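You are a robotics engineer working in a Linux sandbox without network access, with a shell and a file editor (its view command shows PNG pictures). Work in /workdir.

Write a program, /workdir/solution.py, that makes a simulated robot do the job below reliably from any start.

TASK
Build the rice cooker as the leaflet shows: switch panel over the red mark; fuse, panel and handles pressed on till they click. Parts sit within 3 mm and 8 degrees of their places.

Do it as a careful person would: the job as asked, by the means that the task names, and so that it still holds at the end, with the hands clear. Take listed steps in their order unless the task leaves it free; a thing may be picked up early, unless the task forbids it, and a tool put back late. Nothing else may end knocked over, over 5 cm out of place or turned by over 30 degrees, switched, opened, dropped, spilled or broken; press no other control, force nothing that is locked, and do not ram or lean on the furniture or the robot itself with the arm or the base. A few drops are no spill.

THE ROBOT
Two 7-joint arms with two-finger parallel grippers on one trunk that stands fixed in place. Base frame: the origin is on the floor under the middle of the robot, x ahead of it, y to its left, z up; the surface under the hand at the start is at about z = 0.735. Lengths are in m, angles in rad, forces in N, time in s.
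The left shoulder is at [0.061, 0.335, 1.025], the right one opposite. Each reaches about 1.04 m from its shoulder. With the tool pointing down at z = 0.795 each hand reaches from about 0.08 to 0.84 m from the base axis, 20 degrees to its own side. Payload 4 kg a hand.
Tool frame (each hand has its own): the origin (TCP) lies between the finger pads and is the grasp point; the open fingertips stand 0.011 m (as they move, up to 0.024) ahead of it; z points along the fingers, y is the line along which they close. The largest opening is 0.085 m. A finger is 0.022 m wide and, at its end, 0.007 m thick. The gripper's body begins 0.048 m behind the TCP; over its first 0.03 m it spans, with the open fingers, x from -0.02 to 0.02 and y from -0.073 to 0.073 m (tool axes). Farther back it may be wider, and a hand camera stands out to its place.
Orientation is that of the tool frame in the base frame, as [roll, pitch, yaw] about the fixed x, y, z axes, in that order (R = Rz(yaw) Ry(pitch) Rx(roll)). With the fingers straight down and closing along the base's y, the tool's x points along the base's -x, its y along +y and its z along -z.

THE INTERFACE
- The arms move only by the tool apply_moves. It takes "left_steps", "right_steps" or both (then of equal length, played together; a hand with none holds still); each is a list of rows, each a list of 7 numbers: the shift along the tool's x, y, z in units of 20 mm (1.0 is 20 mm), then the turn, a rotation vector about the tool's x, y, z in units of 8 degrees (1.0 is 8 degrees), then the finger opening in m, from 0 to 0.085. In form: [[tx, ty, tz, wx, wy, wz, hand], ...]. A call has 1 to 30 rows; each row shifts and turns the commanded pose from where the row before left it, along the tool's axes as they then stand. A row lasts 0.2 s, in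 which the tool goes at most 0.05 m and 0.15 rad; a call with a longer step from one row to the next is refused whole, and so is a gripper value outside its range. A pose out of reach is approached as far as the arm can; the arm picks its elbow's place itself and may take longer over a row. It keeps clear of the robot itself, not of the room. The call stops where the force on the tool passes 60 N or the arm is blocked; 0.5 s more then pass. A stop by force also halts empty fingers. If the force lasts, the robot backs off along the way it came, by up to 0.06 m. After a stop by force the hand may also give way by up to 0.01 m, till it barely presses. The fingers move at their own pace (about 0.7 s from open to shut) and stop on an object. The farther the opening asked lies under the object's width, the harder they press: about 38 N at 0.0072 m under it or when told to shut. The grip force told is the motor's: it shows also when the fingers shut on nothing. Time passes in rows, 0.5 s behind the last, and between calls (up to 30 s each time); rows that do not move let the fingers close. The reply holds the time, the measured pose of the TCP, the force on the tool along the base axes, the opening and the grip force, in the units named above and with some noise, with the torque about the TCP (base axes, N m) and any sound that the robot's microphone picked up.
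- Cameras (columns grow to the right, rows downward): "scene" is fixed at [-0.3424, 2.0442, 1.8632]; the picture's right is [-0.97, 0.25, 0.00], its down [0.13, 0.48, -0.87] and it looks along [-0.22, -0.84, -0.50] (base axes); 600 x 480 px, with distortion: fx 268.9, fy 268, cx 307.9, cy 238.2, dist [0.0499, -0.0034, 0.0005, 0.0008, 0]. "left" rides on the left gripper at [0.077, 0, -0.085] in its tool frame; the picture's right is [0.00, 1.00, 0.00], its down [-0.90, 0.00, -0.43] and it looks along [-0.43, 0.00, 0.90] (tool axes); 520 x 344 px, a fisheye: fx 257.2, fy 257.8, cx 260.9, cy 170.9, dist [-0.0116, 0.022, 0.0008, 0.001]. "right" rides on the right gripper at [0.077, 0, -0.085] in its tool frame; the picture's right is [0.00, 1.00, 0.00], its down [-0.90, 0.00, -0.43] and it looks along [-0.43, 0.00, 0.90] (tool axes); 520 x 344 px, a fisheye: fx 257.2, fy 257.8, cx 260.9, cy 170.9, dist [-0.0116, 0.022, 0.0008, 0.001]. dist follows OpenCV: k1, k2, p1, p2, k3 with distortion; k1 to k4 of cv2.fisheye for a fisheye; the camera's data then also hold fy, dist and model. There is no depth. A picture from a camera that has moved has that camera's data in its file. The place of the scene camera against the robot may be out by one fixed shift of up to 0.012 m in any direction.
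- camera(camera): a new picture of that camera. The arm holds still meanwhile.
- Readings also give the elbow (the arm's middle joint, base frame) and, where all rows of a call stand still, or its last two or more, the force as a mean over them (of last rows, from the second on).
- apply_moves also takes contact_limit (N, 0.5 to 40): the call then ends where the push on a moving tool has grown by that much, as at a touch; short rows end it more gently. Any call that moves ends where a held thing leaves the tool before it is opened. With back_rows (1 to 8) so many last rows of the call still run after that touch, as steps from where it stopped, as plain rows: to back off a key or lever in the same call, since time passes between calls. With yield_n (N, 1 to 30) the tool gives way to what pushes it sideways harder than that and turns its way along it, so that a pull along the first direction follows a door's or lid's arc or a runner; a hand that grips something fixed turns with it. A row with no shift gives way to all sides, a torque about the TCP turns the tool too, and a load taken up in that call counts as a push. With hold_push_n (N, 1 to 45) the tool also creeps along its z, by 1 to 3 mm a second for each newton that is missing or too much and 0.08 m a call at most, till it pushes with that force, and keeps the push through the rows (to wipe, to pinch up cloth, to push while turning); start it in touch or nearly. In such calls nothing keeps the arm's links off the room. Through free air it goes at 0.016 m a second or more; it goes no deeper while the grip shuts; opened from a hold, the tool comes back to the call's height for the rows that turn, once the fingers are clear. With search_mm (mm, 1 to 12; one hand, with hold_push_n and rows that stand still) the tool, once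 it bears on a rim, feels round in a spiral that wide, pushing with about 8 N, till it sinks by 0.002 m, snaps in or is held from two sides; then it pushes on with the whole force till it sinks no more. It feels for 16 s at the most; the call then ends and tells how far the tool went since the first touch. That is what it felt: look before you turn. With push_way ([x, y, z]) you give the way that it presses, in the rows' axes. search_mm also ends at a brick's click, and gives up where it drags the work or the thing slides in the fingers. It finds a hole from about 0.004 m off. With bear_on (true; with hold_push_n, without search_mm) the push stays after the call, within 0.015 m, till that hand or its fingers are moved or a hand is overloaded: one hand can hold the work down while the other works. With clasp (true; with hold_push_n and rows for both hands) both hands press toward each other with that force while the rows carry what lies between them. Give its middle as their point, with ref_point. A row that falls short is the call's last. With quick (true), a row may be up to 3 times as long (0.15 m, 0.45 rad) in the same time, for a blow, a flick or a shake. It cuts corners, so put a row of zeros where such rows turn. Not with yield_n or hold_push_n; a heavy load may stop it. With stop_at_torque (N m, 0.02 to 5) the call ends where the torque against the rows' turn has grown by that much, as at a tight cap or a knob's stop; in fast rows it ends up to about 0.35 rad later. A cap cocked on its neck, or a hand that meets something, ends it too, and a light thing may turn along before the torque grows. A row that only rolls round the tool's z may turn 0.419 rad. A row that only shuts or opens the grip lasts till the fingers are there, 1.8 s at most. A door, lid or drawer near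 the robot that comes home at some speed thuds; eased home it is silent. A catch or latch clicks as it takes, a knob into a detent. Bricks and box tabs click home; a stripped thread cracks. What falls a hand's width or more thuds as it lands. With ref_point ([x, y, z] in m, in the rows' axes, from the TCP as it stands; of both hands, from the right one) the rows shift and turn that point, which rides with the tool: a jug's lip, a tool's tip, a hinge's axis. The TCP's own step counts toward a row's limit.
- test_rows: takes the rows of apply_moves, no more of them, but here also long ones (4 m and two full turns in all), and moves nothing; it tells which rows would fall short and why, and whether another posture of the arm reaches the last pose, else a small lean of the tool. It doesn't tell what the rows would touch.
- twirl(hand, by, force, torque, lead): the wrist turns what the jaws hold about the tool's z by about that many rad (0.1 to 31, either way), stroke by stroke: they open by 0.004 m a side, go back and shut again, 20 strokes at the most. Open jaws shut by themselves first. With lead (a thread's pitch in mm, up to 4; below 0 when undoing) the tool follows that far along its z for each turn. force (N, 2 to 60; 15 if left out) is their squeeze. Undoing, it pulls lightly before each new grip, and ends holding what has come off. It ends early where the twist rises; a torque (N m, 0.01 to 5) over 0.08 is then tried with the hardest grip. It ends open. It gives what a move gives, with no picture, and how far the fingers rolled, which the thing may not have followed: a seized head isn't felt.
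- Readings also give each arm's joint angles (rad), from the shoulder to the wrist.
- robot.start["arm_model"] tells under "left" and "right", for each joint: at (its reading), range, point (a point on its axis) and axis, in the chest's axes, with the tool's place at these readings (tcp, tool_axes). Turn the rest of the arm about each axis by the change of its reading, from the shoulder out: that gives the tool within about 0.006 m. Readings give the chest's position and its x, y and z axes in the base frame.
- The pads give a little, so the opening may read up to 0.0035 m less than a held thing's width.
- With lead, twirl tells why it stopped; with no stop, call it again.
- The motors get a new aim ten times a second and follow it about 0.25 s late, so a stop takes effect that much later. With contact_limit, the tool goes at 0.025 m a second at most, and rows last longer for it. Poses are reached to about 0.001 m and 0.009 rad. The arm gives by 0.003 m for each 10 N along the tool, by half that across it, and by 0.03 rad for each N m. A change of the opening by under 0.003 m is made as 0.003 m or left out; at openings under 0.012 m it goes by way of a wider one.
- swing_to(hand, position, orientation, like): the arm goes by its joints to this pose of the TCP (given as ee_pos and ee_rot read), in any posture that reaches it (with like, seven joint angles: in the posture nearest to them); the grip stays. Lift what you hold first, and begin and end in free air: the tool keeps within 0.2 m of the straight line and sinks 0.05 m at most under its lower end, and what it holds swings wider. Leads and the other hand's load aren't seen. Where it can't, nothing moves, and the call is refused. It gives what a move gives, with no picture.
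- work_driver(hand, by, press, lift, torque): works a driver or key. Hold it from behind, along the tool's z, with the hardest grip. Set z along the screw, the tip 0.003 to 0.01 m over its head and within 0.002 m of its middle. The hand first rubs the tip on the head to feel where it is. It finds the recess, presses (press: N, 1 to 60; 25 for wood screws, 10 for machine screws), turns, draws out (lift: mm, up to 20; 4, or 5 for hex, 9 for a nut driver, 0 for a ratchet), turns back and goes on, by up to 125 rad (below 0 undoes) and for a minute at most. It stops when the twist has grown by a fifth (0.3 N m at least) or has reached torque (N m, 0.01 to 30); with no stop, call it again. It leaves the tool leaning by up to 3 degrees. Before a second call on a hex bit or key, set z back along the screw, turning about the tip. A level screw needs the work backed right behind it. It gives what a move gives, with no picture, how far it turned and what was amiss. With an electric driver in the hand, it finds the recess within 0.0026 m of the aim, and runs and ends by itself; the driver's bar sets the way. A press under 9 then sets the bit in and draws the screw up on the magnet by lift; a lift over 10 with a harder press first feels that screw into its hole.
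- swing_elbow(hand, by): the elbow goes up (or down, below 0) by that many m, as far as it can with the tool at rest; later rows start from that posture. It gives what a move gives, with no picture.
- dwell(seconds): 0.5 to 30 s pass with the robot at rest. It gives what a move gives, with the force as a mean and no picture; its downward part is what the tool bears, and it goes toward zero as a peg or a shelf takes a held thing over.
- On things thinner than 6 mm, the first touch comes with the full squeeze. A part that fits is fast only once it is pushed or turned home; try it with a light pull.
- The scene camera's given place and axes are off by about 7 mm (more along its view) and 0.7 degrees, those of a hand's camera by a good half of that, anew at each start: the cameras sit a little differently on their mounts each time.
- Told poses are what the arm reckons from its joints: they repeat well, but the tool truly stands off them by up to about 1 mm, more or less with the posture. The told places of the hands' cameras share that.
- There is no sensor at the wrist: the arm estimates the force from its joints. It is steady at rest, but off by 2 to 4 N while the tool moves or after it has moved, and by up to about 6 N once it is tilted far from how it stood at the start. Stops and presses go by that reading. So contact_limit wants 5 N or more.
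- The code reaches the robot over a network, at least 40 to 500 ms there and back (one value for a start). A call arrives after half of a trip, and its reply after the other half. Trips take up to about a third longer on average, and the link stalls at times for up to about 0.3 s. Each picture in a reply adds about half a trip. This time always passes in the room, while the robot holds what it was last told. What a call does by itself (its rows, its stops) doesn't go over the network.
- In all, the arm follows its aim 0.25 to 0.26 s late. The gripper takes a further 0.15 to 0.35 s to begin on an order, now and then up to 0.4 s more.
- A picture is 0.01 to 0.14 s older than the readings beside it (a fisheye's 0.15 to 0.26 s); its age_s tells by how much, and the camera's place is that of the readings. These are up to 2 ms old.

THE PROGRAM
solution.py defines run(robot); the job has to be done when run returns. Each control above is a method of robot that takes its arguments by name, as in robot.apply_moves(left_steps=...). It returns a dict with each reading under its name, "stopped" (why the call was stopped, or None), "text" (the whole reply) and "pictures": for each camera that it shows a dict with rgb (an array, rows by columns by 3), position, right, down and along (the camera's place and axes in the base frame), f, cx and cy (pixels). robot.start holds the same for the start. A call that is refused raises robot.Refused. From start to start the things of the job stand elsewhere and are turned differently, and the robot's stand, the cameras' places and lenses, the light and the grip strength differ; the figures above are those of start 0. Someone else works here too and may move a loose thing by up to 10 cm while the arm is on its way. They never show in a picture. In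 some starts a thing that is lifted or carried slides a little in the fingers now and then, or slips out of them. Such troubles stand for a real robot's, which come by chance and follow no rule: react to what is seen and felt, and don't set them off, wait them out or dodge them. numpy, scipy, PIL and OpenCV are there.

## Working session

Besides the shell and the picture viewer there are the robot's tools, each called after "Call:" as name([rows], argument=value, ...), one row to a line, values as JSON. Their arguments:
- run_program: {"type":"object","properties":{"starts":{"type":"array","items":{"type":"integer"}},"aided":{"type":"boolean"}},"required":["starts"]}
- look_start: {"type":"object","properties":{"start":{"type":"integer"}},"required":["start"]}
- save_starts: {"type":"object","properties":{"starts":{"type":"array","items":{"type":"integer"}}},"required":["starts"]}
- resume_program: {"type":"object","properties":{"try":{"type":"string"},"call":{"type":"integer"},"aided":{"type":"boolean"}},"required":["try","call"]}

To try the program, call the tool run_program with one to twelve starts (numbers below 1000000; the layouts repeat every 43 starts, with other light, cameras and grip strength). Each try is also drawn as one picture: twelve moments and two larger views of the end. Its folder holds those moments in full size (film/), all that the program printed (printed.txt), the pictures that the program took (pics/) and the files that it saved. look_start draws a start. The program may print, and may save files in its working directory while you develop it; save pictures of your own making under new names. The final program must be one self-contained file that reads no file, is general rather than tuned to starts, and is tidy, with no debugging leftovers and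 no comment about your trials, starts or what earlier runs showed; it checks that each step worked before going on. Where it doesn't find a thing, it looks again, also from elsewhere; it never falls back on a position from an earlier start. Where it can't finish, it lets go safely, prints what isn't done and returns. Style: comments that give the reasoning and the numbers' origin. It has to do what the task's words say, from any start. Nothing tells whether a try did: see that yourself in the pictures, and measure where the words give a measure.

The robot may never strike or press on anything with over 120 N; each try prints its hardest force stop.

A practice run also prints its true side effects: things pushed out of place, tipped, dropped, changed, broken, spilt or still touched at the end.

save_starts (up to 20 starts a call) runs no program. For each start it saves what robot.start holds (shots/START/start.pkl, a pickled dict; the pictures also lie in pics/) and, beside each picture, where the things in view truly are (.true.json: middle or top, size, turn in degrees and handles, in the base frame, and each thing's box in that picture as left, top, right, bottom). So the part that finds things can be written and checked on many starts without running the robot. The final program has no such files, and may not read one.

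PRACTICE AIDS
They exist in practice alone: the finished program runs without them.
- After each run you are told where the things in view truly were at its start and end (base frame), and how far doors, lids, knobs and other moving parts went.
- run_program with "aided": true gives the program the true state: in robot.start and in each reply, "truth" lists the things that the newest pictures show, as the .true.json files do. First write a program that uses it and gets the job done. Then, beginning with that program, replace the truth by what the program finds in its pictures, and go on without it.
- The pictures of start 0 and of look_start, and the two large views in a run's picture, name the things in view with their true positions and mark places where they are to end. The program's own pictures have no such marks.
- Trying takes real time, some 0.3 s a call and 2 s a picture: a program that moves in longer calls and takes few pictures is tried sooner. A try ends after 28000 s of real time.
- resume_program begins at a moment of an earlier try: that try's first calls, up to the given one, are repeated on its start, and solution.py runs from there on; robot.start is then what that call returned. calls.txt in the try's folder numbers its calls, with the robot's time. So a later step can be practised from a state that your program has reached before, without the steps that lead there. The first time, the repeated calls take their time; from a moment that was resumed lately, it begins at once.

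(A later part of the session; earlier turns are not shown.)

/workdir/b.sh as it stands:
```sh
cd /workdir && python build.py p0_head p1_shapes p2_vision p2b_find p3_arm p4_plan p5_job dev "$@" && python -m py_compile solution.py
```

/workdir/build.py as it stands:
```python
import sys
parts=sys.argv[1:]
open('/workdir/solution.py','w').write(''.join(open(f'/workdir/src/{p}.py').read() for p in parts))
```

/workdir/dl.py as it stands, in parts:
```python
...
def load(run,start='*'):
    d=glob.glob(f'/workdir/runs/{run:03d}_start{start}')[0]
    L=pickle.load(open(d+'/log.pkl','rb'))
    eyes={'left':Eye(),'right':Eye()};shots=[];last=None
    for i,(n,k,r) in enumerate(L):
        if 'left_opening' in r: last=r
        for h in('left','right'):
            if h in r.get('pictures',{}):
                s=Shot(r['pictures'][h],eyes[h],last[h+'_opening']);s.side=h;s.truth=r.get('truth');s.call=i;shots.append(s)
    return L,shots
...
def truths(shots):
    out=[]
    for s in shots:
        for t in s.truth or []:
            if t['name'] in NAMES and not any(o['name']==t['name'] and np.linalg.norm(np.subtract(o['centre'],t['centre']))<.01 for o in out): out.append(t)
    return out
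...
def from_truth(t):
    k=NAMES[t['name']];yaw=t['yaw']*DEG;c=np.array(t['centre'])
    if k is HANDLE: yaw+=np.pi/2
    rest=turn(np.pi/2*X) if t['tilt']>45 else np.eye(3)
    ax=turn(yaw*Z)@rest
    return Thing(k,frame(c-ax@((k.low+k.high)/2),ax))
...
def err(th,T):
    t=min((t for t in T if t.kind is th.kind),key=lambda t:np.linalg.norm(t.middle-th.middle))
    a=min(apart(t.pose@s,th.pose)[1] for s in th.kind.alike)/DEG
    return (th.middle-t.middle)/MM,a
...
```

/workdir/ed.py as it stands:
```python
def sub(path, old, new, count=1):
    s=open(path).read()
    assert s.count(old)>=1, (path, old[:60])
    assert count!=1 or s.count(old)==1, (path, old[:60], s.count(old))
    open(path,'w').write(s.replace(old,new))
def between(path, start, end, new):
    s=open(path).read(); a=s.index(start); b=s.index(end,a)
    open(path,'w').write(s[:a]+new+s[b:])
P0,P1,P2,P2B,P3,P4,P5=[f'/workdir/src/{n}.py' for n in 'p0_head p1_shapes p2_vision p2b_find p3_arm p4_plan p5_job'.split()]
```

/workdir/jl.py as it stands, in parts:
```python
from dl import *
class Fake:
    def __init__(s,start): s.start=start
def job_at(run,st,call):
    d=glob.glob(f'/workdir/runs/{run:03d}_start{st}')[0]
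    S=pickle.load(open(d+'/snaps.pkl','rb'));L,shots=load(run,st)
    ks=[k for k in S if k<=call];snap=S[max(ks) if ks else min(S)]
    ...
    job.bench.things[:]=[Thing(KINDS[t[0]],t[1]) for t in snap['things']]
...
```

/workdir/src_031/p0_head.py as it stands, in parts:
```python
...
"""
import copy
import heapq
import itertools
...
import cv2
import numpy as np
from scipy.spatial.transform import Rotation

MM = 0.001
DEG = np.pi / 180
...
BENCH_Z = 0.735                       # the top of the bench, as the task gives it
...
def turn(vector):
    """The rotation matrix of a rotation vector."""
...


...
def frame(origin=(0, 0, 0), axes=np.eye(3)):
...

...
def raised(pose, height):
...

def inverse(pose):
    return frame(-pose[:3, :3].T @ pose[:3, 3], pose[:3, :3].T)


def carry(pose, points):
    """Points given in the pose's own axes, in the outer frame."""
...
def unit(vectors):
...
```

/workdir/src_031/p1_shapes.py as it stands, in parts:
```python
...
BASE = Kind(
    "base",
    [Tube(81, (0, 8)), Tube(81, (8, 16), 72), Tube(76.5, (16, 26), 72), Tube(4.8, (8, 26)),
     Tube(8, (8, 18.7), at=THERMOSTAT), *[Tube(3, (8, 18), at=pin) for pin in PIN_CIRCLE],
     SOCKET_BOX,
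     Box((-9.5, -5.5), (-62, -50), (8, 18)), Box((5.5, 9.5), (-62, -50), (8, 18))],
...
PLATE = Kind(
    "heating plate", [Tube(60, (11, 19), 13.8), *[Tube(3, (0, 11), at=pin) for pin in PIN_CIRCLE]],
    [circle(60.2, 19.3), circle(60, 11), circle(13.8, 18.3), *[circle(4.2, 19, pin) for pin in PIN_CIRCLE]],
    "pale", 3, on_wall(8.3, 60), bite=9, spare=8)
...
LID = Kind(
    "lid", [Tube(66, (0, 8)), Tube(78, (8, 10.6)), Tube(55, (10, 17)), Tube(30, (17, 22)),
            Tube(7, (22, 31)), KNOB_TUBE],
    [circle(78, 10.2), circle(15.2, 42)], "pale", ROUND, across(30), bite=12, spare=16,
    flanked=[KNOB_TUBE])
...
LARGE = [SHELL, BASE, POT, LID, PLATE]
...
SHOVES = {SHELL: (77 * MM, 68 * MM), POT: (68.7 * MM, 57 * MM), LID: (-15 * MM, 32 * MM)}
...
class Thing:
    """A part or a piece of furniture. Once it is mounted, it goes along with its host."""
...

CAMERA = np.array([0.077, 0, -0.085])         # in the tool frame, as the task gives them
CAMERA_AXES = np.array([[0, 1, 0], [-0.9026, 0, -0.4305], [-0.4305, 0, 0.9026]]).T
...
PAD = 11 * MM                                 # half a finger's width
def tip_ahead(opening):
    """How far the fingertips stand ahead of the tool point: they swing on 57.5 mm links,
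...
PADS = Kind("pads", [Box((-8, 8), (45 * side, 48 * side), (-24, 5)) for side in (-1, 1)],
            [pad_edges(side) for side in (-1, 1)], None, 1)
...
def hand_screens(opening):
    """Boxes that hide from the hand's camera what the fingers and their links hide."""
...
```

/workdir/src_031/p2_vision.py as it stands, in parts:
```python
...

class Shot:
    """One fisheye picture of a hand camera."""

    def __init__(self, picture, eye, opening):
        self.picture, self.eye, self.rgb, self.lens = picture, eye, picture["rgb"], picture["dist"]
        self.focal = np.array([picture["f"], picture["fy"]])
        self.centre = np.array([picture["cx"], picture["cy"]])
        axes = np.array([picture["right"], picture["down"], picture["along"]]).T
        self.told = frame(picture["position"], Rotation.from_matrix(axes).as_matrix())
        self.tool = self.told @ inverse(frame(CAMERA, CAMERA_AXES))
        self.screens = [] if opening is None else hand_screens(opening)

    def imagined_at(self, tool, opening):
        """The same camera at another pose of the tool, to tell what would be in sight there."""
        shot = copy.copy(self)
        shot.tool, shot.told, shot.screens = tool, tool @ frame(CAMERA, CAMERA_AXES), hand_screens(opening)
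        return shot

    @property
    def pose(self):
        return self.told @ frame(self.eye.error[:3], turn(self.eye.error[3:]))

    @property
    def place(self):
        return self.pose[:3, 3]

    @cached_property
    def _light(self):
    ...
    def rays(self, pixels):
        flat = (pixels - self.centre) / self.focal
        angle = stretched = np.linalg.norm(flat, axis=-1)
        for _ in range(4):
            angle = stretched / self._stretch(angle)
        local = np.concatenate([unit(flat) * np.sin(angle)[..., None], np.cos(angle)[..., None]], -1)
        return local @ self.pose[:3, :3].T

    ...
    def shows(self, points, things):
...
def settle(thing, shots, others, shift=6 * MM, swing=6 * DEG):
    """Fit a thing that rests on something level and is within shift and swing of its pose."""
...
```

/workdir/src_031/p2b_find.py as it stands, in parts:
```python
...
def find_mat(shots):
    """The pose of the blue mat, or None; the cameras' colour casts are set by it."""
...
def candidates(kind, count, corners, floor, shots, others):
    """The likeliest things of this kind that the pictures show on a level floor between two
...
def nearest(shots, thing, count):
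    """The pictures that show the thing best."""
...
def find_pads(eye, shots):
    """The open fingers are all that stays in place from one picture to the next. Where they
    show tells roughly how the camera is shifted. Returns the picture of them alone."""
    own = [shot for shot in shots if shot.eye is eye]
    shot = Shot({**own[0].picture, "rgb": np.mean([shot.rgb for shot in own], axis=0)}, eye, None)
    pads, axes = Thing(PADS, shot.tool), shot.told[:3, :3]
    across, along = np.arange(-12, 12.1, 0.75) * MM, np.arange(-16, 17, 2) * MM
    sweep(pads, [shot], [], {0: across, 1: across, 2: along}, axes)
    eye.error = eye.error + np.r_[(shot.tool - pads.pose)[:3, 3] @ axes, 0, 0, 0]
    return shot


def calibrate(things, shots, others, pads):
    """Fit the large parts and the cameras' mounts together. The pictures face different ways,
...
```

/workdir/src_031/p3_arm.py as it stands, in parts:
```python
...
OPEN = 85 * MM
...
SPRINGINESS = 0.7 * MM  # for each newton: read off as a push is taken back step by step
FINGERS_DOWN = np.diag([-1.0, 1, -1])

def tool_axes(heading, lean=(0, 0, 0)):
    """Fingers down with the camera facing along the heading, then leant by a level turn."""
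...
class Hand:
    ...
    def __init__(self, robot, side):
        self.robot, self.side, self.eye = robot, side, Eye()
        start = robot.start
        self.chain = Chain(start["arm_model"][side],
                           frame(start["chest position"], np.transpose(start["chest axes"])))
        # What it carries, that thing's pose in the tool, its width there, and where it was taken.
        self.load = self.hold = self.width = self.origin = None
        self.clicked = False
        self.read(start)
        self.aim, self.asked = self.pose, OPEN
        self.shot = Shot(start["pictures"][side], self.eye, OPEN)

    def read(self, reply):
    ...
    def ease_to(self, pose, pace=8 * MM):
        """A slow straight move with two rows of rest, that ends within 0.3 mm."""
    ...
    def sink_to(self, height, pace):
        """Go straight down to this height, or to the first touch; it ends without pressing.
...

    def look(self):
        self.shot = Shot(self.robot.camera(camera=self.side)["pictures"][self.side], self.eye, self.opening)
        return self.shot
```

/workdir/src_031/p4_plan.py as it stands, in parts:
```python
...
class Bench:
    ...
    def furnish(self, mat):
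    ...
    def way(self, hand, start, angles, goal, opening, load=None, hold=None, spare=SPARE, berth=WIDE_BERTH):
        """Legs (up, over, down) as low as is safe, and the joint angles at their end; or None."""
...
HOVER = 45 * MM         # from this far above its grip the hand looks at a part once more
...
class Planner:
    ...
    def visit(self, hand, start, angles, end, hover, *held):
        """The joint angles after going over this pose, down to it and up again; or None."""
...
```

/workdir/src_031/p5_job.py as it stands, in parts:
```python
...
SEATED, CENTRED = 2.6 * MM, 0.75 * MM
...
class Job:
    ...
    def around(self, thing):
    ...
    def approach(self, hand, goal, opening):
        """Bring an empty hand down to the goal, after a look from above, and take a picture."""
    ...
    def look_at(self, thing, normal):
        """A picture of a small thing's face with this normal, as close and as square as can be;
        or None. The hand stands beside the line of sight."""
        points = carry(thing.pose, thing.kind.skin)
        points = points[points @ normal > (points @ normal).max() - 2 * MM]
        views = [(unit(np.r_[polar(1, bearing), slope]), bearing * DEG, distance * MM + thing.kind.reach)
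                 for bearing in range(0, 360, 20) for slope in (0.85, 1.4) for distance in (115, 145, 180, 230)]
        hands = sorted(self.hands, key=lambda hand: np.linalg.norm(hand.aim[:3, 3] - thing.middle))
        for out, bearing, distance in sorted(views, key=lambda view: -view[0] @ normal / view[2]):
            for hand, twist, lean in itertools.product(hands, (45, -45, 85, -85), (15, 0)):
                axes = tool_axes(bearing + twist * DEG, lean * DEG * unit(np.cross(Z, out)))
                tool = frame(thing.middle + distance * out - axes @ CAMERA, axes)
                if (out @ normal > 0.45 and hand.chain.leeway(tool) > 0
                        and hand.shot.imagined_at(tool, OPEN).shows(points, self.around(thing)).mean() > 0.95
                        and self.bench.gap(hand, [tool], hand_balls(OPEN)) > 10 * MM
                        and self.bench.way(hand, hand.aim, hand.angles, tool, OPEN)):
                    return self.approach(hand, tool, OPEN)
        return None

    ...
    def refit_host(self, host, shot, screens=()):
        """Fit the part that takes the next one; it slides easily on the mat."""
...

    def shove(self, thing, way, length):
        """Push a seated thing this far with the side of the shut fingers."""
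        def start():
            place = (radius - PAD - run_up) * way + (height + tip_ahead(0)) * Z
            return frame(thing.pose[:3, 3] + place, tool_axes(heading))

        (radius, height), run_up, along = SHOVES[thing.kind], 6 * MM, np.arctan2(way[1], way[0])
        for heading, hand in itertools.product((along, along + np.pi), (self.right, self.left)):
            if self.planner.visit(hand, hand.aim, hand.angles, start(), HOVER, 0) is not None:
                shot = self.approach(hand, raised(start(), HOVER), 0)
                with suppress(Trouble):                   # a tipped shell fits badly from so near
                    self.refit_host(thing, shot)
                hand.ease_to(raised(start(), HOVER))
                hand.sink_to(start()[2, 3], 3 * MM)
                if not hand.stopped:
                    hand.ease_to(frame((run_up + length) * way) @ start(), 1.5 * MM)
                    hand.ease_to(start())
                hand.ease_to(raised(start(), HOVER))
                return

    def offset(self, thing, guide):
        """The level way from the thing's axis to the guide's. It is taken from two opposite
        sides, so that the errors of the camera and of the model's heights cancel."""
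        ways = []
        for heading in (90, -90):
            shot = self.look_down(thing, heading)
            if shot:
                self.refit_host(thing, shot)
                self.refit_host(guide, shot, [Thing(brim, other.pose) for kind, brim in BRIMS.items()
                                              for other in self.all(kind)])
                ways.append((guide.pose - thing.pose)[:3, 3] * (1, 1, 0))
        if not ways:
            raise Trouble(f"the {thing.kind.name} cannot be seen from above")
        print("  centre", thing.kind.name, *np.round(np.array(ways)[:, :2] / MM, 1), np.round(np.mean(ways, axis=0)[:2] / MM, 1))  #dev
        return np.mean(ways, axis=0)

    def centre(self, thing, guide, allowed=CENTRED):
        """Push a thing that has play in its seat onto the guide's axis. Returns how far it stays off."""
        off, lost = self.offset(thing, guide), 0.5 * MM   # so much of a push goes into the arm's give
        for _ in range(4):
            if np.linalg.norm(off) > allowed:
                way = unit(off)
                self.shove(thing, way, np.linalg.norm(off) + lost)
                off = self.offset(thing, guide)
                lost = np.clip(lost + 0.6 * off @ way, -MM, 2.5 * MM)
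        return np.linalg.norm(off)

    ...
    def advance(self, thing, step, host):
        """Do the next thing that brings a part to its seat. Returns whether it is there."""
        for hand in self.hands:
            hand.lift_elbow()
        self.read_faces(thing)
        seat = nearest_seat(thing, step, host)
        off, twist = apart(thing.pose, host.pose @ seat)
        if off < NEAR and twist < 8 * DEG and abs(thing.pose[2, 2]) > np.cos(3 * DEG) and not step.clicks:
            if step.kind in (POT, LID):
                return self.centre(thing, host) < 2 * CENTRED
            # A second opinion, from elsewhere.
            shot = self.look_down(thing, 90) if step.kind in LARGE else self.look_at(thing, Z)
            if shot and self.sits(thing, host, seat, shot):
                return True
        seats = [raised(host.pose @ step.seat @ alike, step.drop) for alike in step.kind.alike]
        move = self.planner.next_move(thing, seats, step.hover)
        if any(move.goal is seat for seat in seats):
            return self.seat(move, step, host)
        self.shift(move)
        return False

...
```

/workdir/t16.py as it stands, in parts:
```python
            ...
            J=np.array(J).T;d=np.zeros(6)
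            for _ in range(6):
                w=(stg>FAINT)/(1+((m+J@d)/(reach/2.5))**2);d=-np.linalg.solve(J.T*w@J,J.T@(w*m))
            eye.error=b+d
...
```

```bash
cd /workdir && sed -i 's/^P0,P1,P2,P2B,P3,P4,P5=.*/&/' ed.py && cat > e17.py <<'E'
from ed import *
sub(P0,'''def inverse(pose):
    return frame(-pose[:3, :3].T @ pose[:3, 3], pose[:3, :3].T)


''','')
sub(P0,'import numpy as np\n','import numpy as np\nfrom numpy.linalg import inv as inverse\n')
between(P1,'CAMERA = np.array','WRIST =','''CAMERA = np.array([0.077, 0, -0.085])         # in the tool frame, as the task gives it
MOUNT = frame(CAMERA, turn(-25.5 * DEG * Y) @ turn(90 * DEG * Z))
''')
between(P2,'''class Shot:''','''    @property
    def place(self):''','''class Shot:
    """One fisheye picture of a hand camera. Its place is reckoned from the pose of the tool, not
    taken as told, so that what is seen and where the hand goes share the arm's errors."""

    def __init__(self, picture, eye, tool, opening):
        self.picture, self.eye, self.tool = picture, eye, tool
        self.rgb, self.lens = picture["rgb"], picture["dist"]
        self.focal = np.array([picture["f"], picture["fy"]])
        self.centre = np.array([picture["cx"], picture["cy"]])
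        self.screens = [] if opening is None else hand_screens(opening)

    @property
    def pose(self):
        return self.tool @ MOUNT @ frame(self.eye.error[:3], turn(self.eye.error[3:]))

''')
sub(P2B,'''axis=0)}, eye, None)
    pads, axes = Thing(PADS, shot.tool), shot.told[:3, :3]''','''axis=0)}, eye, np.eye(4), None)
    pads, axes = Thing(PADS, shot.tool), MOUNT[:3, :3]''')
sub(P3,'''        self.shot = Shot(start["pictures"][side], self.eye, OPEN)
''','''        self.look(start)
''')
between(P3,'    def look(self):','        return self.shot','''    def look(self, reply=None):
        picture = (reply or self.robot.camera(camera=self.side))["pictures"][self.side]
        self.shot = Shot(picture, self.eye, raised(self.pose, -SAG), self.opening)
''')
sub(P3,'''FINGERS_DOWN =''','''SAG = 0.85 * MM         # the cameras' heights show the tool this much under its reading
FINGERS_DOWN =''')
sub(P5,'hand.shot.imagined_at(tool, OPEN).shows(','Shot(hand.shot.picture, hand.eye, tool, OPEN).shows(')
sub(P0,'import copy\n','')
between(P5,'    def shove(self','    def offset(','''    def shove(self, thing, way, length):
        """Push a seated thing this far with the side of the shut fingers. On the far side of the
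        work the hand may have to lean, fingertips outward, to reach."""
        def start():
            # Leaning over the knob, the fingers meet its upper edge first.
            early = (thing.kind.high[2] - height) * np.tan(lean) if radius < 0 else 0
            axes = tool_axes(heading, lean * np.sign(radius) * np.cross(way, Z))
            tip = thing.pose[:3, 3] + (radius - PAD - early - run_up) * way + height * Z
            return frame(tip - tip_ahead(0) * axes[:, 2], axes)

        (radius, height), run_up, along = SHOVES[thing.kind], 6 * MM, np.arctan2(way[1], way[0])
        for lean, heading, hand in itertools.product((0, 8 * DEG, 16 * DEG), (along, along + np.pi),
                                                     (self.right, self.left)):
            if self.planner.visit(hand, hand.aim, hand.angles, start(), HOVER, 0) is not None:
                shot = self.approach(hand, raised(start(), HOVER), 0)
                with suppress(Trouble):                   # a tipped shell fits badly from so near
                    self.refit_host(thing, shot)
                hand.ease_to(raised(start(), HOVER))
                hand.sink_to(start()[2, 3], 3 * MM)
                if not hand.stopped:
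                    hand.ease_to(frame((run_up + length) * way) @ start(), 1.5 * MM)
                    hand.ease_to(start())
                hand.ease_to(raised(start(), HOVER))
                print("  shove", hand.side, round(lean / DEG))  #dev
                return

''')
sub(P5,"return self.centre(thing, host) < 2 * CENTRED","return self.centre(thing, host) < SEATED")
sub(P5,"        for _ in range(4):\n            if np.linalg.norm(off) > allowed:","        for _ in range(6):\n            if np.linalg.norm(off) > allowed:")
sub('/workdir/dl.py',"s=Shot(r['pictures'][h],eyes[h],last[h+'_opening'])","s=Shot(r['pictures'][h],eyes[h],raised(frame(last[h+'_ee_pos'],Rotation.from_euler('xyz',last[h+'_ee_rot']).as_matrix()),-SAG),last[h+'_opening'])")
E
python e17.py && grep -n "copy" src/p*.py; sh b.sh && cat > t76.py <<'E'
from jl import *
import sys
# redo the first survey offline
for a in sys.argv[1:]:
    run,st=map(int,a.split(':'))
    L,shots=load(run,st);S=shots[:10]
    job=Job(Fake(L[0][2]))
    for s in S: s.eye=job.left.eye if s.side=='left' else job.right.eye
    b=job.bench;b.furnish(find_mat(S[:2]))
    pads=[find_pads(h.eye,S) for h in job.hands]
    for kind in LARGE: b.things+=candidates(kind,1,b.corners,BENCH_Z,S,job.around(None))
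    fit=calibrate(b.things,S,b.furniture,pads)
    T=[from_truth(t) for t in truths(S)]
    sh=[settle(t,nearest(S,t,5),job.around(t),3*MM,3*DEG).share for t in b.things]
    print(a,np.round(fit,2),np.round(sh,2),[np.round(h.eye.error[:3]/MM,1) for h in job.hands],[np.round(err(t,T)[0][:2],1) for t in b.things if t.kind in(BASE,PLATE,LID)])
E
python t76.py 31:175 31:176 31:141 31:181 31:183
```

```text
31:175 [   0.91 7895.  ] [0.87 0.9  0.92 0.97 0.95] [array([-1.5,  1.5, -9.8]), array([-2. ,  0.7,  1.1])] [array([0.3, 0.6]), array([0.3, 1.1]), array([ 0.6, -0.5])]
31:176 [   0.83 8388.  ] [0.82 0.88 0.83 0.88 0.87] [array([-1.6,  2.4,  1.2]), array([ 2.3, -1. , -9.7])] [array([-0. ,  0.1]), array([0.2, 1.2]), array([-0.1, -1.2])]
31:141 [   0.88 8223.  ] [0.83 0.86 0.94 0.92 0.89] [array([ 2.9,  2.9, -2.9]), array([ 1.9, -3. , -6.2])] [array([-0.1, -0.6]), array([-0.3,  0.8]), array([-0.1, -0.2])]
31:181 [   0.91 7869.  ] [0.92 0.94 0.85 0.97 0.93] [array([ 0.3, -2.6,  2.3]), array([-2.7, -3.4,  0. ])] [array([0.7, 0.5]), array([0.3, 1. ]), array([ 0.2, -0.6])]
31:183 [   0.89 8694.  ] [0.9  0.89 0.86 0.98 0.93] [array([-1.9,  3.1, -7.1]), array([-0.1, -1.7, -9.7])] [array([-0.4,  0.3]), array([-0.5,  0.1]), array([-0.2, -0.7])]
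```

```bash
cd /workdir && cat > e18.py <<'E'
from ed import *
sub(P5,'''                print("  shove", hand.side, round(lean / DEG))  #dev
                return
''','''                print("  shove", hand.side, round(lean / DEG))  #dev
                return True
        return False
''')
sub(P5,'''        """Push a seated thing this far with the side of the shut fingers. On the far side of the
        work the hand may have to lean, fingertips outward, to reach."""''','''        """Push a seated thing this far with the side of the shut fingers, if a hand gets there.
        On the far side of the work it may have to lean, fingertips outward, to reach."""''')
between(P5,'        for _ in range(6):\n            if np.linalg.norm(off) > allowed:','        return np.linalg.norm(off)','''        for _ in range(6):
            way, length = unit(off), np.linalg.norm(off)
            if length < allowed or not self.shove(thing, way, length + lost):
                break
            off = self.offset(thing, guide)
            lost = np.clip(lost + 0.6 * off @ way, -MM, 2.5 * MM)
''')
E
python e18.py && sh b.sh
```

```text
(no output)
```

Call:
run_program(starts=[175,180,184,185,186,187,188,189,190,191,215,216], aided=true)

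```text
start 175: the program ran to its end; ended at 1287 s after 759 calls; force stops 0; side effects: none; picture: runs/032_start175/film.png
truly, at the start (base frame, m): rice cooker base middle [0.605, -0.081, 0.748], turned -96.0 degrees; ceramic post middle [0.447, -0.1, 0.746], turned 25.0 degrees; ceramic post middle [0.332, -0.259, 0.746], turned 54.0 degrees; ceramic post middle [0.48, -0.181, 0.746], turned 170.0 degrees; switch arm middle [0.358, -0.116, 0.739], turned -62.0 degrees; sensor spring middle [0.683, -0.25, 0.741], turned 24.0 degrees; heating plate middle [0.341, 0.12, 0.745], turned 111.0 degrees; pot sensor middle [0.433, -0.219, 0.743], turned 137.0 degrees; rice cooker shell middle [0.685, 0.155, 0.785], turned -82.0 degrees; inner pot middle [0.711, -0.359, 0.78], turned -89.0 degrees; rice cooker lid middle [0.528, -0.36, 0.756], turned -90.0 degrees; thermal fuse middle [0.732, -0.108, 0.741], turned -44.0 degrees; switch panel middle [0.658, -0.202, 0.763], turned 2.0 degrees; side handle middle [0.733, -0.179, 0.744], turned -162.0 degrees; side handle middle [0.547, -0.218, 0.744], turned -99.0 degrees; steel thumb nut middle [0.48, 0.313, 0.741], turned -90.0 degrees
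truly, at the end (base frame, m): rice cooker base middle [0.606, -0.08, 0.748], turned -96.0 degrees; heating plate middle [0.607, -0.08, 0.764], turned 143.0 degrees; pot sensor middle [0.606, -0.08, 0.771], turned 131.0 degrees; rice cooker shell middle [0.597, -0.079, 0.801], turned -96.0 degrees; inner pot middle [0.607, -0.081, 0.818], turned -95.0 degrees; rice cooker lid middle [0.607, -0.081, 0.877], turned -101.0 degrees; switch panel middle [0.515, -0.071, 0.787], turned -96.0 degrees; side handle middle [0.616, 0.014, 0.83], turned -95.0 degrees; side handle middle [0.596, -0.174, 0.83], turned -96.0 degrees; motor end bell middle [0.525, 0.393, 0.754], turned 0.0 degrees; motor stator middle [0.525, 0.478, 0.753], turned 0.0 degrees; steel thumb nut middle [0.48, 0.313, 0.741], turned -90.0 degrees; steel thumb nut middle [0.535, 0.313, 0.741], turned -90.0 degrees; front fan guard middle [0.7, 0.371, 0.754], turned 0.0 degrees; motor rotor middle [0.755, 0.508, 0.8], turned -90.0 degrees; guard cap middle [0.755, 0.581, 0.742], turned -90.0 degrees
end 759 1287 left 0

start 180: the program ran to its end; ended at 1293 s after 770 calls; force stops 0; side effects: none; picture: runs/032_start180/film.png
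truly, at the start (base frame, m): rice cooker base middle [0.667, -0.093, 0.748], turned -85.0 degrees; ceramic post middle [0.703, -0.248, 0.746], turned 163.0 degrees; ceramic post middle [0.525, 0.036, 0.746], turned -56.0 degrees; ceramic post middle [0.625, 0.025, 0.746], turned -84.0 degrees; switch arm middle [0.53, -0.102, 0.739], turned 35.0 degrees; sensor spring middle [0.662, -0.226, 0.741], turned 80.0 degrees; heating plate middle [0.411, 0.12, 0.745], turned 42.0 degrees; pot sensor middle [0.793, -0.138, 0.743], turned -96.0 degrees; rice cooker shell middle [0.751, 0.13, 0.785], turned -90.0 degrees; inner pot middle [0.74, -0.359, 0.78], turned -85.0 degrees; rice cooker lid middle [0.464, -0.279, 0.756], turned -102.0 degrees; thermal fuse middle [0.79, -0.083, 0.741], turned -41.0 degrees; switch panel middle [0.769, -0.222, 0.743], turned -40.0 degrees; side handle middle [0.59, 0.185, 0.744], turned -179.0 degrees; side handle middle [0.424, -0.14, 0.744], turned -143.0 degrees; steel thumb nut middle [0.53, 0.313, 0.741], turned -90.0 degrees
truly, at the end (base frame, m): rice cooker base middle [0.668, -0.092, 0.748], turned -84.0 degrees; heating plate middle [0.668, -0.092, 0.764], turned 36.0 degrees; rice cooker shell middle [0.658, -0.094, 0.801], turned -84.0 degrees; inner pot middle [0.668, -0.093, 0.818], turned -94.0 degrees; rice cooker lid middle [0.668, -0.093, 0.877], turned -95.0 degrees; switch panel middle [0.577, -0.103, 0.787], turned -84.0 degrees; side handle middle [0.657, 0.001, 0.83], turned 97.0 degrees; side handle middle [0.678, -0.186, 0.83], turned -84.0 degrees; motor end bell middle [0.575, 0.393, 0.754], turned 0.0 degrees; motor stator middle [0.575, 0.478, 0.753], turned 0.0 degrees; steel thumb nut middle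 [0.53, 0.313, 0.741], turned -90.0 degrees; steel thumb nut middle [0.585, 0.313, 0.741], turned -90.0 degrees; front fan guard middle [0.75, 0.371, 0.754], turned 0.0 degrees; motor rotor middle [0.805, 0.508, 0.8], turned -90.0 degrees; guard cap middle [0.805, 0.581, 0.742], turned -90.0 degrees
end 770 1292 left 0

start 184: the program ran to its end; ended at 1239 s after 706 calls; force stops 0; side effects: none; picture: runs/032_start184/film.png
truly, at the start (base frame, m): rice cooker base middle [0.592, -0.158, 0.748], turned -180.0 degrees; ceramic post middle [0.445, -0.194, 0.746], turned -64.0 degrees; ceramic post middle [0.608, 0.024, 0.746], turned 43.0 degrees; switch arm middle [0.609, -0.285, 0.739], turned -101.0 degrees; sensor spring middle [0.707, -0.075, 0.741], turned -131.0 degrees; heating plate middle [0.504, 0.144, 0.745], turned -57.0 degrees; pot sensor middle [0.813, -0.167, 0.743], turned 161.0 degrees; rice cooker shell middle [0.741, 0.09, 0.785], turned -93.0 degrees; inner pot middle [0.765, -0.41, 0.78], turned -90.0 degrees; rice cooker lid middle [0.586, -0.444, 0.756], turned 96.0 degrees; thermal fuse middle [0.711, -0.259, 0.741], turned 17.0 degrees; switch panel middle [0.51, -0.289, 0.743], turned 104.0 degrees; side handle middle [0.55, 0.004, 0.744], turned 166.0 degrees; side handle middle [0.457, -0.097, 0.744], turned 97.0 degrees; steel thumb nut middle [0.53, 0.263, 0.741], turned -90.0 degrees; steel thumb nut middle [0.585, 0.263, 0.741], turned -90.0 degrees
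truly, at the end (base frame, m): rice cooker base middle [0.593, -0.158, 0.748], turned -180.0 degrees; heating plate middle [0.592, -0.159, 0.764], turned -60.0 degrees; rice cooker shell middle [0.592, -0.149, 0.801], turned -179.0 degrees; inner pot middle [0.592, -0.159, 0.818], turned -88.0 degrees; rice cooker lid middle [0.591, -0.158, 0.877], turned 96.0 degrees; switch panel middle [0.591, -0.067, 0.787], turned -179.0 degrees; side handle middle [0.498, -0.159, 0.83], turned -180.0 degrees; motor end bell middle [0.575, 0.343, 0.754], turned 0.0 degrees; motor stator middle [0.575, 0.428, 0.753], turned 0.0 degrees; front fan guard middle [0.75, 0.321, 0.754], turned 0.0 degrees; motor rotor middle [0.805, 0.458, 0.8], turned -90.0 degrees; guard cap middle [0.805, 0.531, 0.742], turned -90.0 degrees
end 706 1239 left 0

start 185: the program ran to its end; ended at 1368 s after 857 calls; force stops 0; side effects: none; picture: runs/032_start185/film.png
truly, at the start (base frame, m): rice cooker base middle [0.652, -0.105, 0.748], turned -90.0 degrees; ceramic post middle [0.384, 0.031, 0.746], turned 150.0 degrees; ceramic post middle [0.538, -0.181, 0.746], turned -27.0 degrees; ceramic post middle [0.606, 0.006, 0.746], turned 176.0 degrees; switch arm middle [0.617, -0.332, 0.739], turned 41.0 degrees; sensor spring middle [0.766, -0.157, 0.741], turned 143.0 degrees; heating plate middle [0.568, 0.157, 0.745], turned -81.0 degrees; pot sensor middle [0.694, -0.234, 0.743], turned -88.0 degrees; rice cooker shell middle [0.742, 0.125, 0.785], turned -90.0 degrees; inner pot middle [0.762, -0.357, 0.78], turned -88.0 degrees; rice cooker lid middle [0.438, -0.371, 0.756], turned -155.0 degrees; thermal fuse middle [0.788, -0.01, 0.741], turned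 48.0 degrees; switch panel middle [0.802, -0.058, 0.743], turned 152.0 degrees; side handle middle [0.536, -0.015, 0.744], turned 169.0 degrees; side handle middle [0.444, 0.01, 0.744], turned -60.0 degrees; steel thumb nut middle [0.53, 0.313, 0.741], turned -90.0 degrees
truly, at the end (base frame, m): rice cooker base middle [0.653, -0.104, 0.748], turned -89.0 degrees; heating plate middle [0.654, -0.104, 0.764], turned -90.0 degrees; rice cooker shell middle [0.644, -0.104, 0.801], turned -89.0 degrees; inner pot middle [0.653, -0.103, 0.818], turned -87.0 degrees; rice cooker lid middle [0.653, -0.104, 0.877], turned -149.0 degrees; switch panel middle [0.562, -0.106, 0.787], turned -89.0 degrees; motor end bell middle [0.575, 0.393, 0.754], turned 0.0 degrees; motor stator middle [0.575, 0.478, 0.753], turned 0.0 degrees; steel thumb nut middle [0.53, 0.313, 0.741], turned -90.0 degrees; steel thumb nut middle [0.585, 0.313, 0.741], turned -90.0 degrees; front fan guard middle [0.75, 0.371, 0.754], turned 0.0 degrees; motor rotor middle [0.805, 0.508, 0.8], turned -90.0 degrees; guard cap middle [0.805, 0.581, 0.742], turned -90.0 degrees
end 857 1368 left 0

start 186: the program ran to its end; ended at 1153 s after 705 calls; force stops 0; side effects: none; picture: runs/032_start186/film.png
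truly, at the start (base frame, m): rice cooker base middle [0.614, -0.205, 0.748], turned -90.0 degrees; ceramic post middle [0.498, -0.085, 0.746], turned 113.0 degrees; ceramic post middle [0.554, -0.322, 0.746], turned 152.0 degrees; ceramic post middle [0.501, -0.038, 0.746], turned -69.0 degrees; switch arm middle [0.482, -0.226, 0.739], turned 0.0 degrees; sensor spring middle [0.502, -0.141, 0.741], turned -49.0 degrees; heating plate middle [0.444, 0.093, 0.745], turned -3.0 degrees; pot sensor middle [0.658, -0.334, 0.743], turned 120.0 degrees; rice cooker shell middle [0.673, 0.048, 0.785], turned -93.0 degrees; inner pot middle [0.715, -0.46, 0.78], turned -90.0 degrees; rice cooker lid middle [0.535, -0.441, 0.756], turned -86.0 degrees; thermal fuse middle [0.757, -0.209, 0.741], turned -174.0 degrees; switch panel middle [0.409, -0.266, 0.743], turned -20.0 degrees; side handle middle [0.39, -0.179, 0.744], turned -18.0 degrees; side handle middle [0.383, -0.396, 0.744], turned 21.0 degrees; steel thumb nut middle [0.48, 0.213, 0.741], turned -90.0 degrees
truly, at the end (base frame, m): rice cooker base middle [0.615, -0.205, 0.748], turned -90.0 degrees; rice cooker shell middle [0.607, -0.204, 0.801], turned -90.0 degrees; inner pot middle [0.616, -0.204, 0.818], turned -89.0 degrees; rice cooker lid middle [0.616, -0.204, 0.877], turned -85.0 degrees; switch panel middle [0.524, -0.205, 0.787], turned -90.0 degrees; side handle middle [0.615, -0.11, 0.83], turned -89.0 degrees; side handle middle [0.617, -0.299, 0.83], turned 90.0 degrees; motor end bell middle [0.525, 0.293, 0.754], turned 0.0 degrees; motor stator middle [0.525, 0.378, 0.753], turned 0.0 degrees; steel thumb nut middle [0.535, 0.213, 0.741], turned -90.0 degrees; front fan guard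 middle [0.7, 0.271, 0.754], turned 0.0 degrees; motor rotor middle [0.755, 0.408, 0.8], turned -90.0 degrees; guard cap middle [0.755, 0.481, 0.742], turned -90.0 degrees
end 705 1153 left 0

start 187: the program ran to its end; ended at 1260 s after 737 calls; force stops 0; side effects: none; picture: runs/032_start187/film.png
truly, at the start (base frame, m): rice cooker base middle [0.621, -0.103, 0.748], turned -89.0 degrees; ceramic post middle [0.448, 0.011, 0.746], turned 86.0 degrees; ceramic post middle [0.543, 0.22, 0.746], turned -87.0 degrees; ceramic post middle [0.559, 0.182, 0.746], turned -36.0 degrees; switch arm middle [0.483, -0.255, 0.739], turned -4.0 degrees; sensor spring middle [0.757, -0.133, 0.741], turned -12.0 degrees; heating plate middle [0.443, 0.198, 0.745], turned -164.0 degrees; pot sensor middle [0.743, -0.233, 0.743], turned 13.0 degrees; rice cooker shell middle [0.701, 0.13, 0.785], turned -90.0 degrees; inner pot middle [0.693, -0.385, 0.78], turned -90.0 degrees; rice cooker lid middle [0.339, -0.332, 0.756], turned 101.0 degrees; thermal fuse middle [0.494, 0.013, 0.741], turned -24.0 degrees; switch panel middle [0.383, -0.135, 0.743], turned -33.0 degrees; side handle middle [0.599, -0.246, 0.744], turned 79.0 degrees; side handle middle [0.499, 0.063, 0.744], turned 121.0 degrees; steel thumb nut middle [0.48, 0.313, 0.741], turned -90.0 degrees
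truly, at the end (base frame, m): rice cooker base middle [0.622, -0.103, 0.748], turned -89.0 degrees; heating plate middle [0.623, -0.103, 0.764], turned -89.0 degrees; rice cooker shell middle [0.613, -0.103, 0.801], turned -89.0 degrees; inner pot middle [0.622, -0.103, 0.818], turned -89.0 degrees; rice cooker lid middle [0.623, -0.104, 0.877], turned 149.0 degrees; switch panel middle [0.531, -0.105, 0.787], turned -89.0 degrees; side handle middle [0.625, -0.197, 0.83], turned 91.0 degrees; side handle middle [0.62, -0.008, 0.83], turned 91.0 degrees; motor end bell middle [0.525, 0.393, 0.754], turned 0.0 degrees; motor stator middle [0.525, 0.478, 0.753], turned 0.0 degrees; steel thumb nut middle [0.535, 0.313, 0.741], turned -90.0 degrees; front fan guard middle [0.7, 0.371, 0.754], turned 0.0 degrees; motor rotor middle [0.755, 0.508, 0.8], turned -90.0 degrees; guard cap middle [0.755, 0.581, 0.742], turned -90.0 degrees
end 737 1260 left 0

start 188: the program ran to its end; ended at 1054 s after 652 calls; force stops 0; side effects: none; picture: runs/032_start188/film.png
truly, at the start (base frame, m): rice cooker base middle [0.626, -0.11, 0.748], turned -110.0 degrees; ceramic post middle [0.465, 0.028, 0.746], turned -145.0 degrees; ceramic post middle [0.355, -0.145, 0.746], turned 2.0 degrees; ceramic post middle [0.438, -0.008, 0.746], turned 123.0 degrees; switch arm middle [0.491, -0.207, 0.739], turned -4.0 degrees; sensor spring middle [0.524, -0.274, 0.741], turned -144.0 degrees; heating plate middle [0.433, 0.155, 0.745], turned 141.0 degrees; pot sensor middle [0.766, -0.181, 0.743], turned 26.0 degrees; rice cooker shell middle [0.688, 0.123, 0.785], turned -93.0 degrees; inner pot middle [0.715, -0.36, 0.78], turned -90.0 degrees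; rice cooker lid middle [0.534, -0.388, 0.756], turned 96.0 degrees; thermal fuse middle [0.748, -0.252, 0.741], turned 4.0 degrees; switch panel middle [0.417, -0.303, 0.743], turned 165.0 degrees; side handle middle [0.415, -0.163, 0.744], turned -160.0 degrees; side handle middle [0.384, -0.222, 0.744], turned 112.0 degrees; steel thumb nut middle [0.535, 0.313, 0.741], turned -90.0 degrees
truly, at the end (base frame, m): rice cooker base middle [0.627, -0.11, 0.748], turned -110.0 degrees; heating plate middle [0.628, -0.11, 0.764], turned 130.0 degrees; pot sensor middle [0.627, -0.11, 0.771], turned 16.0 degrees; rice cooker shell middle [0.619, -0.107, 0.801], turned -110.0 degrees; inner pot middle [0.627, -0.109, 0.818], turned -95.0 degrees; rice cooker lid middle [0.627, -0.11, 0.877], turned 92.0 degrees; switch panel middle [0.541, -0.078, 0.787], turned -110.0 degrees; side handle middle [0.595, -0.198, 0.83], turned -111.0 degrees; side handle middle [0.66, -0.021, 0.83], turned 70.0 degrees; motor end bell middle [0.525, 0.393, 0.754], turned 0.0 degrees; motor stator middle [0.525, 0.478, 0.753], turned 0.0 degrees; front fan guard middle [0.7, 0.371, 0.754], turned 0.0 degrees; motor rotor middle [0.755, 0.508, 0.8], turned -90.0 degrees; guard cap middle [0.755, 0.581, 0.742], turned -90.0 degrees
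end 652 1054 left 0

start 189: the program ran to its end; ended at 1334 s after 711 calls; force stops 0; side effects: none; picture: runs/032_start189/film.png
truly, at the start (base frame, m): rice cooker base middle [0.666, -0.111, 0.748], turned -89.0 degrees; ceramic post middle [0.49, -0.132, 0.746], turned -75.0 degrees; ceramic post middle [0.651, -0.24, 0.746], turned 107.0 degrees; ceramic post middle [0.563, 0.143, 0.746], turned -20.0 degrees; switch arm middle [0.488, -0.205, 0.739], turned 100.0 degrees; sensor spring middle [0.542, -0.127, 0.741], turned 159.0 degrees; heating plate middle [0.405, 0.065, 0.745], turned 156.0 degrees; pot sensor middle [0.808, -0.206, 0.743], turned 136.0 degrees; rice cooker shell middle [0.751, 0.13, 0.785], turned -90.0 degrees; inner pot middle [0.753, -0.362, 0.78], turned -97.0 degrees; rice cooker lid middle [0.539, -0.362, 0.756], turned -171.0 degrees; thermal fuse middle [0.525, -0.068, 0.741], turned 157.0 degrees; switch panel middle [0.806, -0.077, 0.743], turned -43.0 degrees; side handle middle [0.403, -0.185, 0.744], turned 87.0 degrees; side handle middle [0.596, -0.233, 0.744], turned -101.0 degrees; steel thumb nut middle [0.53, 0.313, 0.741], turned -90.0 degrees
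truly, at the end (base frame, m): rice cooker base middle [0.667, -0.111, 0.748], turned -89.0 degrees; heating plate middle [0.668, -0.112, 0.764], turned 150.0 degrees; rice cooker shell middle [0.659, -0.112, 0.801], turned -90.0 degrees; inner pot middle [0.669, -0.112, 0.818], turned -96.0 degrees; rice cooker lid middle [0.668, -0.111, 0.877], turned -170.0 degrees; switch panel middle [0.577, -0.112, 0.787], turned -90.0 degrees; side handle middle [0.668, -0.017, 0.83], turned 91.0 degrees; motor end bell middle [0.575, 0.393, 0.754], turned 0.0 degrees; motor stator middle [0.575, 0.478, 0.753], turned 0.0 degrees; steel thumb nut middle [0.585, 0.313, 0.741], turned -90.0 degrees; front fan guard middle [0.75, 0.371, 0.754], turned 0.0 degrees; motor rotor middle [0.805, 0.508, 0.8], turned -90.0 degrees; guard cap middle [0.805, 0.581, 0.742], turned -90.0 degrees
end 711 1334 left 0

start 190: the program ran to its end; ended at 1168 s after 719 calls; force stops 0; side effects: none; picture: runs/032_start190/film.png
truly, at the start (base frame, m): rice cooker base middle [0.605, -0.125, 0.748], turned -88.0 degrees; ceramic post middle [0.413, -0.096, 0.746], turned 7.0 degrees; ceramic post middle [0.717, -0.147, 0.746], turned 165.0 degrees; ceramic post middle [0.629, 0.016, 0.746], turned 65.0 degrees; switch arm middle [0.356, -0.239, 0.739], turned -116.0 degrees; sensor spring middle [0.415, 0.001, 0.741], turned -160.0 degrees; heating plate middle [0.314, 0.062, 0.745], turned -93.0 degrees; pot sensor middle [0.705, 0.012, 0.743], turned 78.0 degrees; rice cooker shell middle [0.685, 0.152, 0.785], turned -85.0 degrees; inner pot middle [0.715, -0.36, 0.78], turned -90.0 degrees; rice cooker lid middle [0.513, -0.373, 0.756], turned -99.0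 degrees; thermal fuse middle [0.721, -0.035, 0.741], turned 78.0 degrees; switch panel middle [0.538, 0.015, 0.743], turned 82.0 degrees; side handle middle [0.481, -0.137, 0.744], turned 14.0 degrees; side handle middle [0.451, -0.195, 0.744], turned -100.0 degrees; steel thumb nut middle [0.535, 0.313, 0.741], turned -90.0 degrees
truly, at the end (base frame, m): rice cooker base middle [0.606, -0.125, 0.748], turned -87.0 degrees; rice cooker shell middle [0.597, -0.126, 0.801], turned -87.0 degrees; inner pot middle [0.607, -0.126, 0.818], turned -87.0 degrees; rice cooker lid middle [0.606, -0.125, 0.877], turned -101.0 degrees; switch panel middle [0.515, -0.13, 0.787], turned -88.0 degrees; side handle middle [0.611, -0.22, 0.83], turned 93.0 degrees; side handle middle [0.602, -0.031, 0.83], turned -87.0 degrees; motor end bell middle [0.525, 0.393, 0.754], turned 0.0 degrees; motor stator middle [0.525, 0.478, 0.753], turned 0.0 degrees; steel thumb nut middle [0.48, 0.313, 0.741], turned -90.0 degrees; spacer sleeve middle [0.48, 0.543, 0.741], turned -90.0 degrees; steel thumb nut middle [0.535, 0.313, 0.741], turned -90.0 degrees; front fan guard middle [0.7, 0.371, 0.754], turned 0.0 degrees; motor rotor middle [0.755, 0.508, 0.8], turned -90.0 degrees; guard cap middle [0.755, 0.581, 0.742], turned -90.0 degrees
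end 719 1168 left 0

start 191: the program ran to its end; ended at 1290 s after 773 calls; force stops 0; side effects: none; picture: runs/032_start191/film.png
truly, at the start (base frame, m): rice cooker base middle [0.693, -0.103, 0.748], turned -174.0 degrees; ceramic post middle [0.392, -0.198, 0.746], turned 97.0 degrees; ceramic post middle [0.458, -0.192, 0.746], turned 125.0 degrees; ceramic post middle [0.385, -0.107, 0.746], turned -118.0 degrees; switch arm middle [0.571, -0.324, 0.739], turned 98.0 degrees; sensor spring middle [0.57, -0.149, 0.741], turned 157.0 degrees; heating plate middle [0.453, 0.183, 0.745], turned 63.0 degrees; pot sensor middle [0.526, -0.055, 0.743], turned 17.0 degrees; rice cooker shell middle [0.695, 0.127, 0.785], turned -91.0 degrees; inner pot middle [0.707, -0.358, 0.78], turned -89.0 degrees; rice cooker lid middle [0.435, -0.397, 0.756], turned 92.0 degrees; thermal fuse middle [0.66, -0.239, 0.741], turned 31.0 degrees; switch panel middle [0.54, -0.226, 0.743], turned 44.0 degrees; side handle middle [0.486, 0.061, 0.744], turned 150.0 degrees; side handle middle [0.467, -0.085, 0.744], turned -178.0 degrees; steel thumb nut middle [0.535, 0.313, 0.741], turned -90.0 degrees
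truly, at the end (base frame, m): rice cooker base middle [0.694, -0.102, 0.748], turned -174.0 degrees; rice cooker shell middle [0.693, -0.094, 0.801], turned -174.0 degrees; inner pot middle [0.694, -0.104, 0.818], turned -82.0 degrees; rice cooker lid middle [0.694, -0.103, 0.877], turned 38.0 degrees; switch panel middle [0.684, -0.012, 0.787], turned -173.0 degrees; side handle middle [0.6, -0.113, 0.83], turned -174.0 degrees; motor end bell middle [0.525, 0.393, 0.754], turned 0.0 degrees; motor stator middle [0.525, 0.478, 0.753], turned 0.0 degrees; steel thumb nut middle [0.48, 0.313, 0.741], turned -90.0 degrees; steel thumb nut middle [0.535, 0.313, 0.741], turned -90.0 degrees; front fan guard middle [0.7, 0.371, 0.754], turned 0.0 degrees; motor rotor middle [0.755, 0.508, 0.8], turned -90.0 degrees; guard cap middle [0.755, 0.581, 0.742], turned -90.0 degrees
end 773 1290 left 0

start 215: the program ran to its end; ended at 1165 s after 691 calls; force stops 0; side effects: none; picture: runs/032_start215/film.png
truly, at the start (base frame, m): rice cooker base middle [0.624, -0.098, 0.748], turned -98.0 degrees; ceramic post middle [0.381, 0.036, 0.746], turned 8.0 degrees; ceramic post middle [0.437, 0.021, 0.746], turned 138.0 degrees; ceramic post middle [0.518, -0.237, 0.746], turned 51.0 degrees; switch arm middle [0.391, -0.163, 0.739], turned -162.0 degrees; sensor spring middle [0.652, -0.223, 0.741], turned 68.0 degrees; heating plate middle [0.386, 0.161, 0.745], turned -135.0 degrees; pot sensor middle [0.754, -0.19, 0.743], turned -153.0 degrees; rice cooker shell middle [0.608, 0.116, 0.785], turned -89.0 degrees; inner pot middle [0.715, -0.36, 0.78], turned -90.0 degrees; rice cooker lid middle [0.464, -0.358, 0.756], turned -97.0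 degrees; thermal fuse middle [0.753, -0.068, 0.741], turned 67.0 degrees; switch panel middle [0.482, -0.07, 0.743], turned -115.0 degrees; side handle middle [0.373, -0.073, 0.744], turned -145.0 degrees; side handle middle [0.596, -0.262, 0.744], turned -42.0 degrees; steel thumb nut middle [0.535, 0.313, 0.741], turned -90.0 degrees
truly, at the end (base frame, m): rice cooker base middle [0.625, -0.098, 0.748], turned -97.0 degrees; heating plate middle [0.625, -0.097, 0.764], turned -97.0 degrees; pot sensor middle [0.626, -0.097, 0.771], turned -143.0 degrees; rice cooker shell middle [0.617, -0.096, 0.801], turned -98.0 degrees; rice cooker lid middle [0.626, -0.097, 0.877], turned -90.0 degrees; switch panel middle [0.535, -0.085, 0.787], turned -97.0 degrees; side handle middle [0.638, -0.004, 0.83], turned -97.0 degrees; motor end bell middle [0.525, 0.393, 0.754], turned 0.0 degrees; motor stator middle [0.525, 0.478, 0.753], turned 0.0 degrees; front fan guard middle [0.7, 0.371, 0.754], turned 0.0 degrees; motor rotor middle [0.755, 0.508, 0.8], turned -90.0 degrees; guard cap middle [0.755, 0.581, 0.742], turned -90.0 degrees
end 691 1165 left 0

start 216: the program ran to its end; ended at 1023 s after 635 calls; force stops 0; side effects: none; picture: runs/032_start216/film.png
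truly, at the start (base frame, m): rice cooker base middle [0.595, -0.163, 0.748], turned 1.0 degrees; ceramic post middle [0.392, -0.032, 0.746], turned 78.0 degrees; ceramic post middle [0.69, -0.047, 0.746], turned 53.0 degrees; ceramic post middle [0.366, -0.095, 0.746], turned 35.0 degrees; switch arm middle [0.547, 0.071, 0.739], turned -54.0 degrees; sensor spring middle [0.592, -0.04, 0.741], turned 89.0 degrees; heating plate middle [0.406, 0.203, 0.745], turned -178.0 degrees; pot sensor middle [0.446, -0.092, 0.743], turned 178.0 degrees; rice cooker shell middle [0.701, 0.13, 0.785], turned -90.0 degrees; inner pot middle [0.707, -0.377, 0.78], turned -94.0 degrees; rice cooker lid middle [0.525, -0.355, 0.756], turned -94.0 degrees; thermal fuse middle [0.743, -0.124, 0.741], turned -143.0 degrees; switch panel middle [0.738, -0.236, 0.743], turned -87.0 degrees; side handle middle [0.464, -0.222, 0.744], turned 87.0 degrees; side handle middle [0.506, 0.007, 0.744], turned 104.0 degrees; steel thumb nut middle [0.48, 0.313, 0.741], turned -90.0 degrees
truly, at the end (base frame, m): rice cooker base middle [0.595, -0.163, 0.748], turned 1.0 degrees; heating plate middle [0.595, -0.162, 0.764], turned -119.0 degrees; pot sensor middle [0.595, -0.163, 0.771], turned -177.0 degrees; rice cooker shell middle [0.595, -0.172, 0.801], turned 1.0 degrees; inner pot middle [0.595, -0.163, 0.818], turned -92.0 degrees; rice cooker lid middle [0.595, -0.163, 0.877], turned -92.0 degrees; switch panel middle [0.597, -0.254, 0.787], turned 1.0 degrees; side handle middle [0.689, -0.16, 0.83], turned 1.0 degrees; side handle middle [0.5, -0.165, 0.83], turned -179.0 degrees; motor end bell middle [0.525, 0.393, 0.754], turned 0.0 degrees; motor stator middle [0.525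, 0.478, 0.753], turned 0.0 degrees; front fan guard middle [0.7, 0.371, 0.754], turned 0.0 degrees; motor rotor middle [0.755, 0.508, 0.8], turned -90.0 degrees; guard cap middle [0.755, 0.581, 0.742], turned -90.0 degrees
end 635 1023 left 0
```

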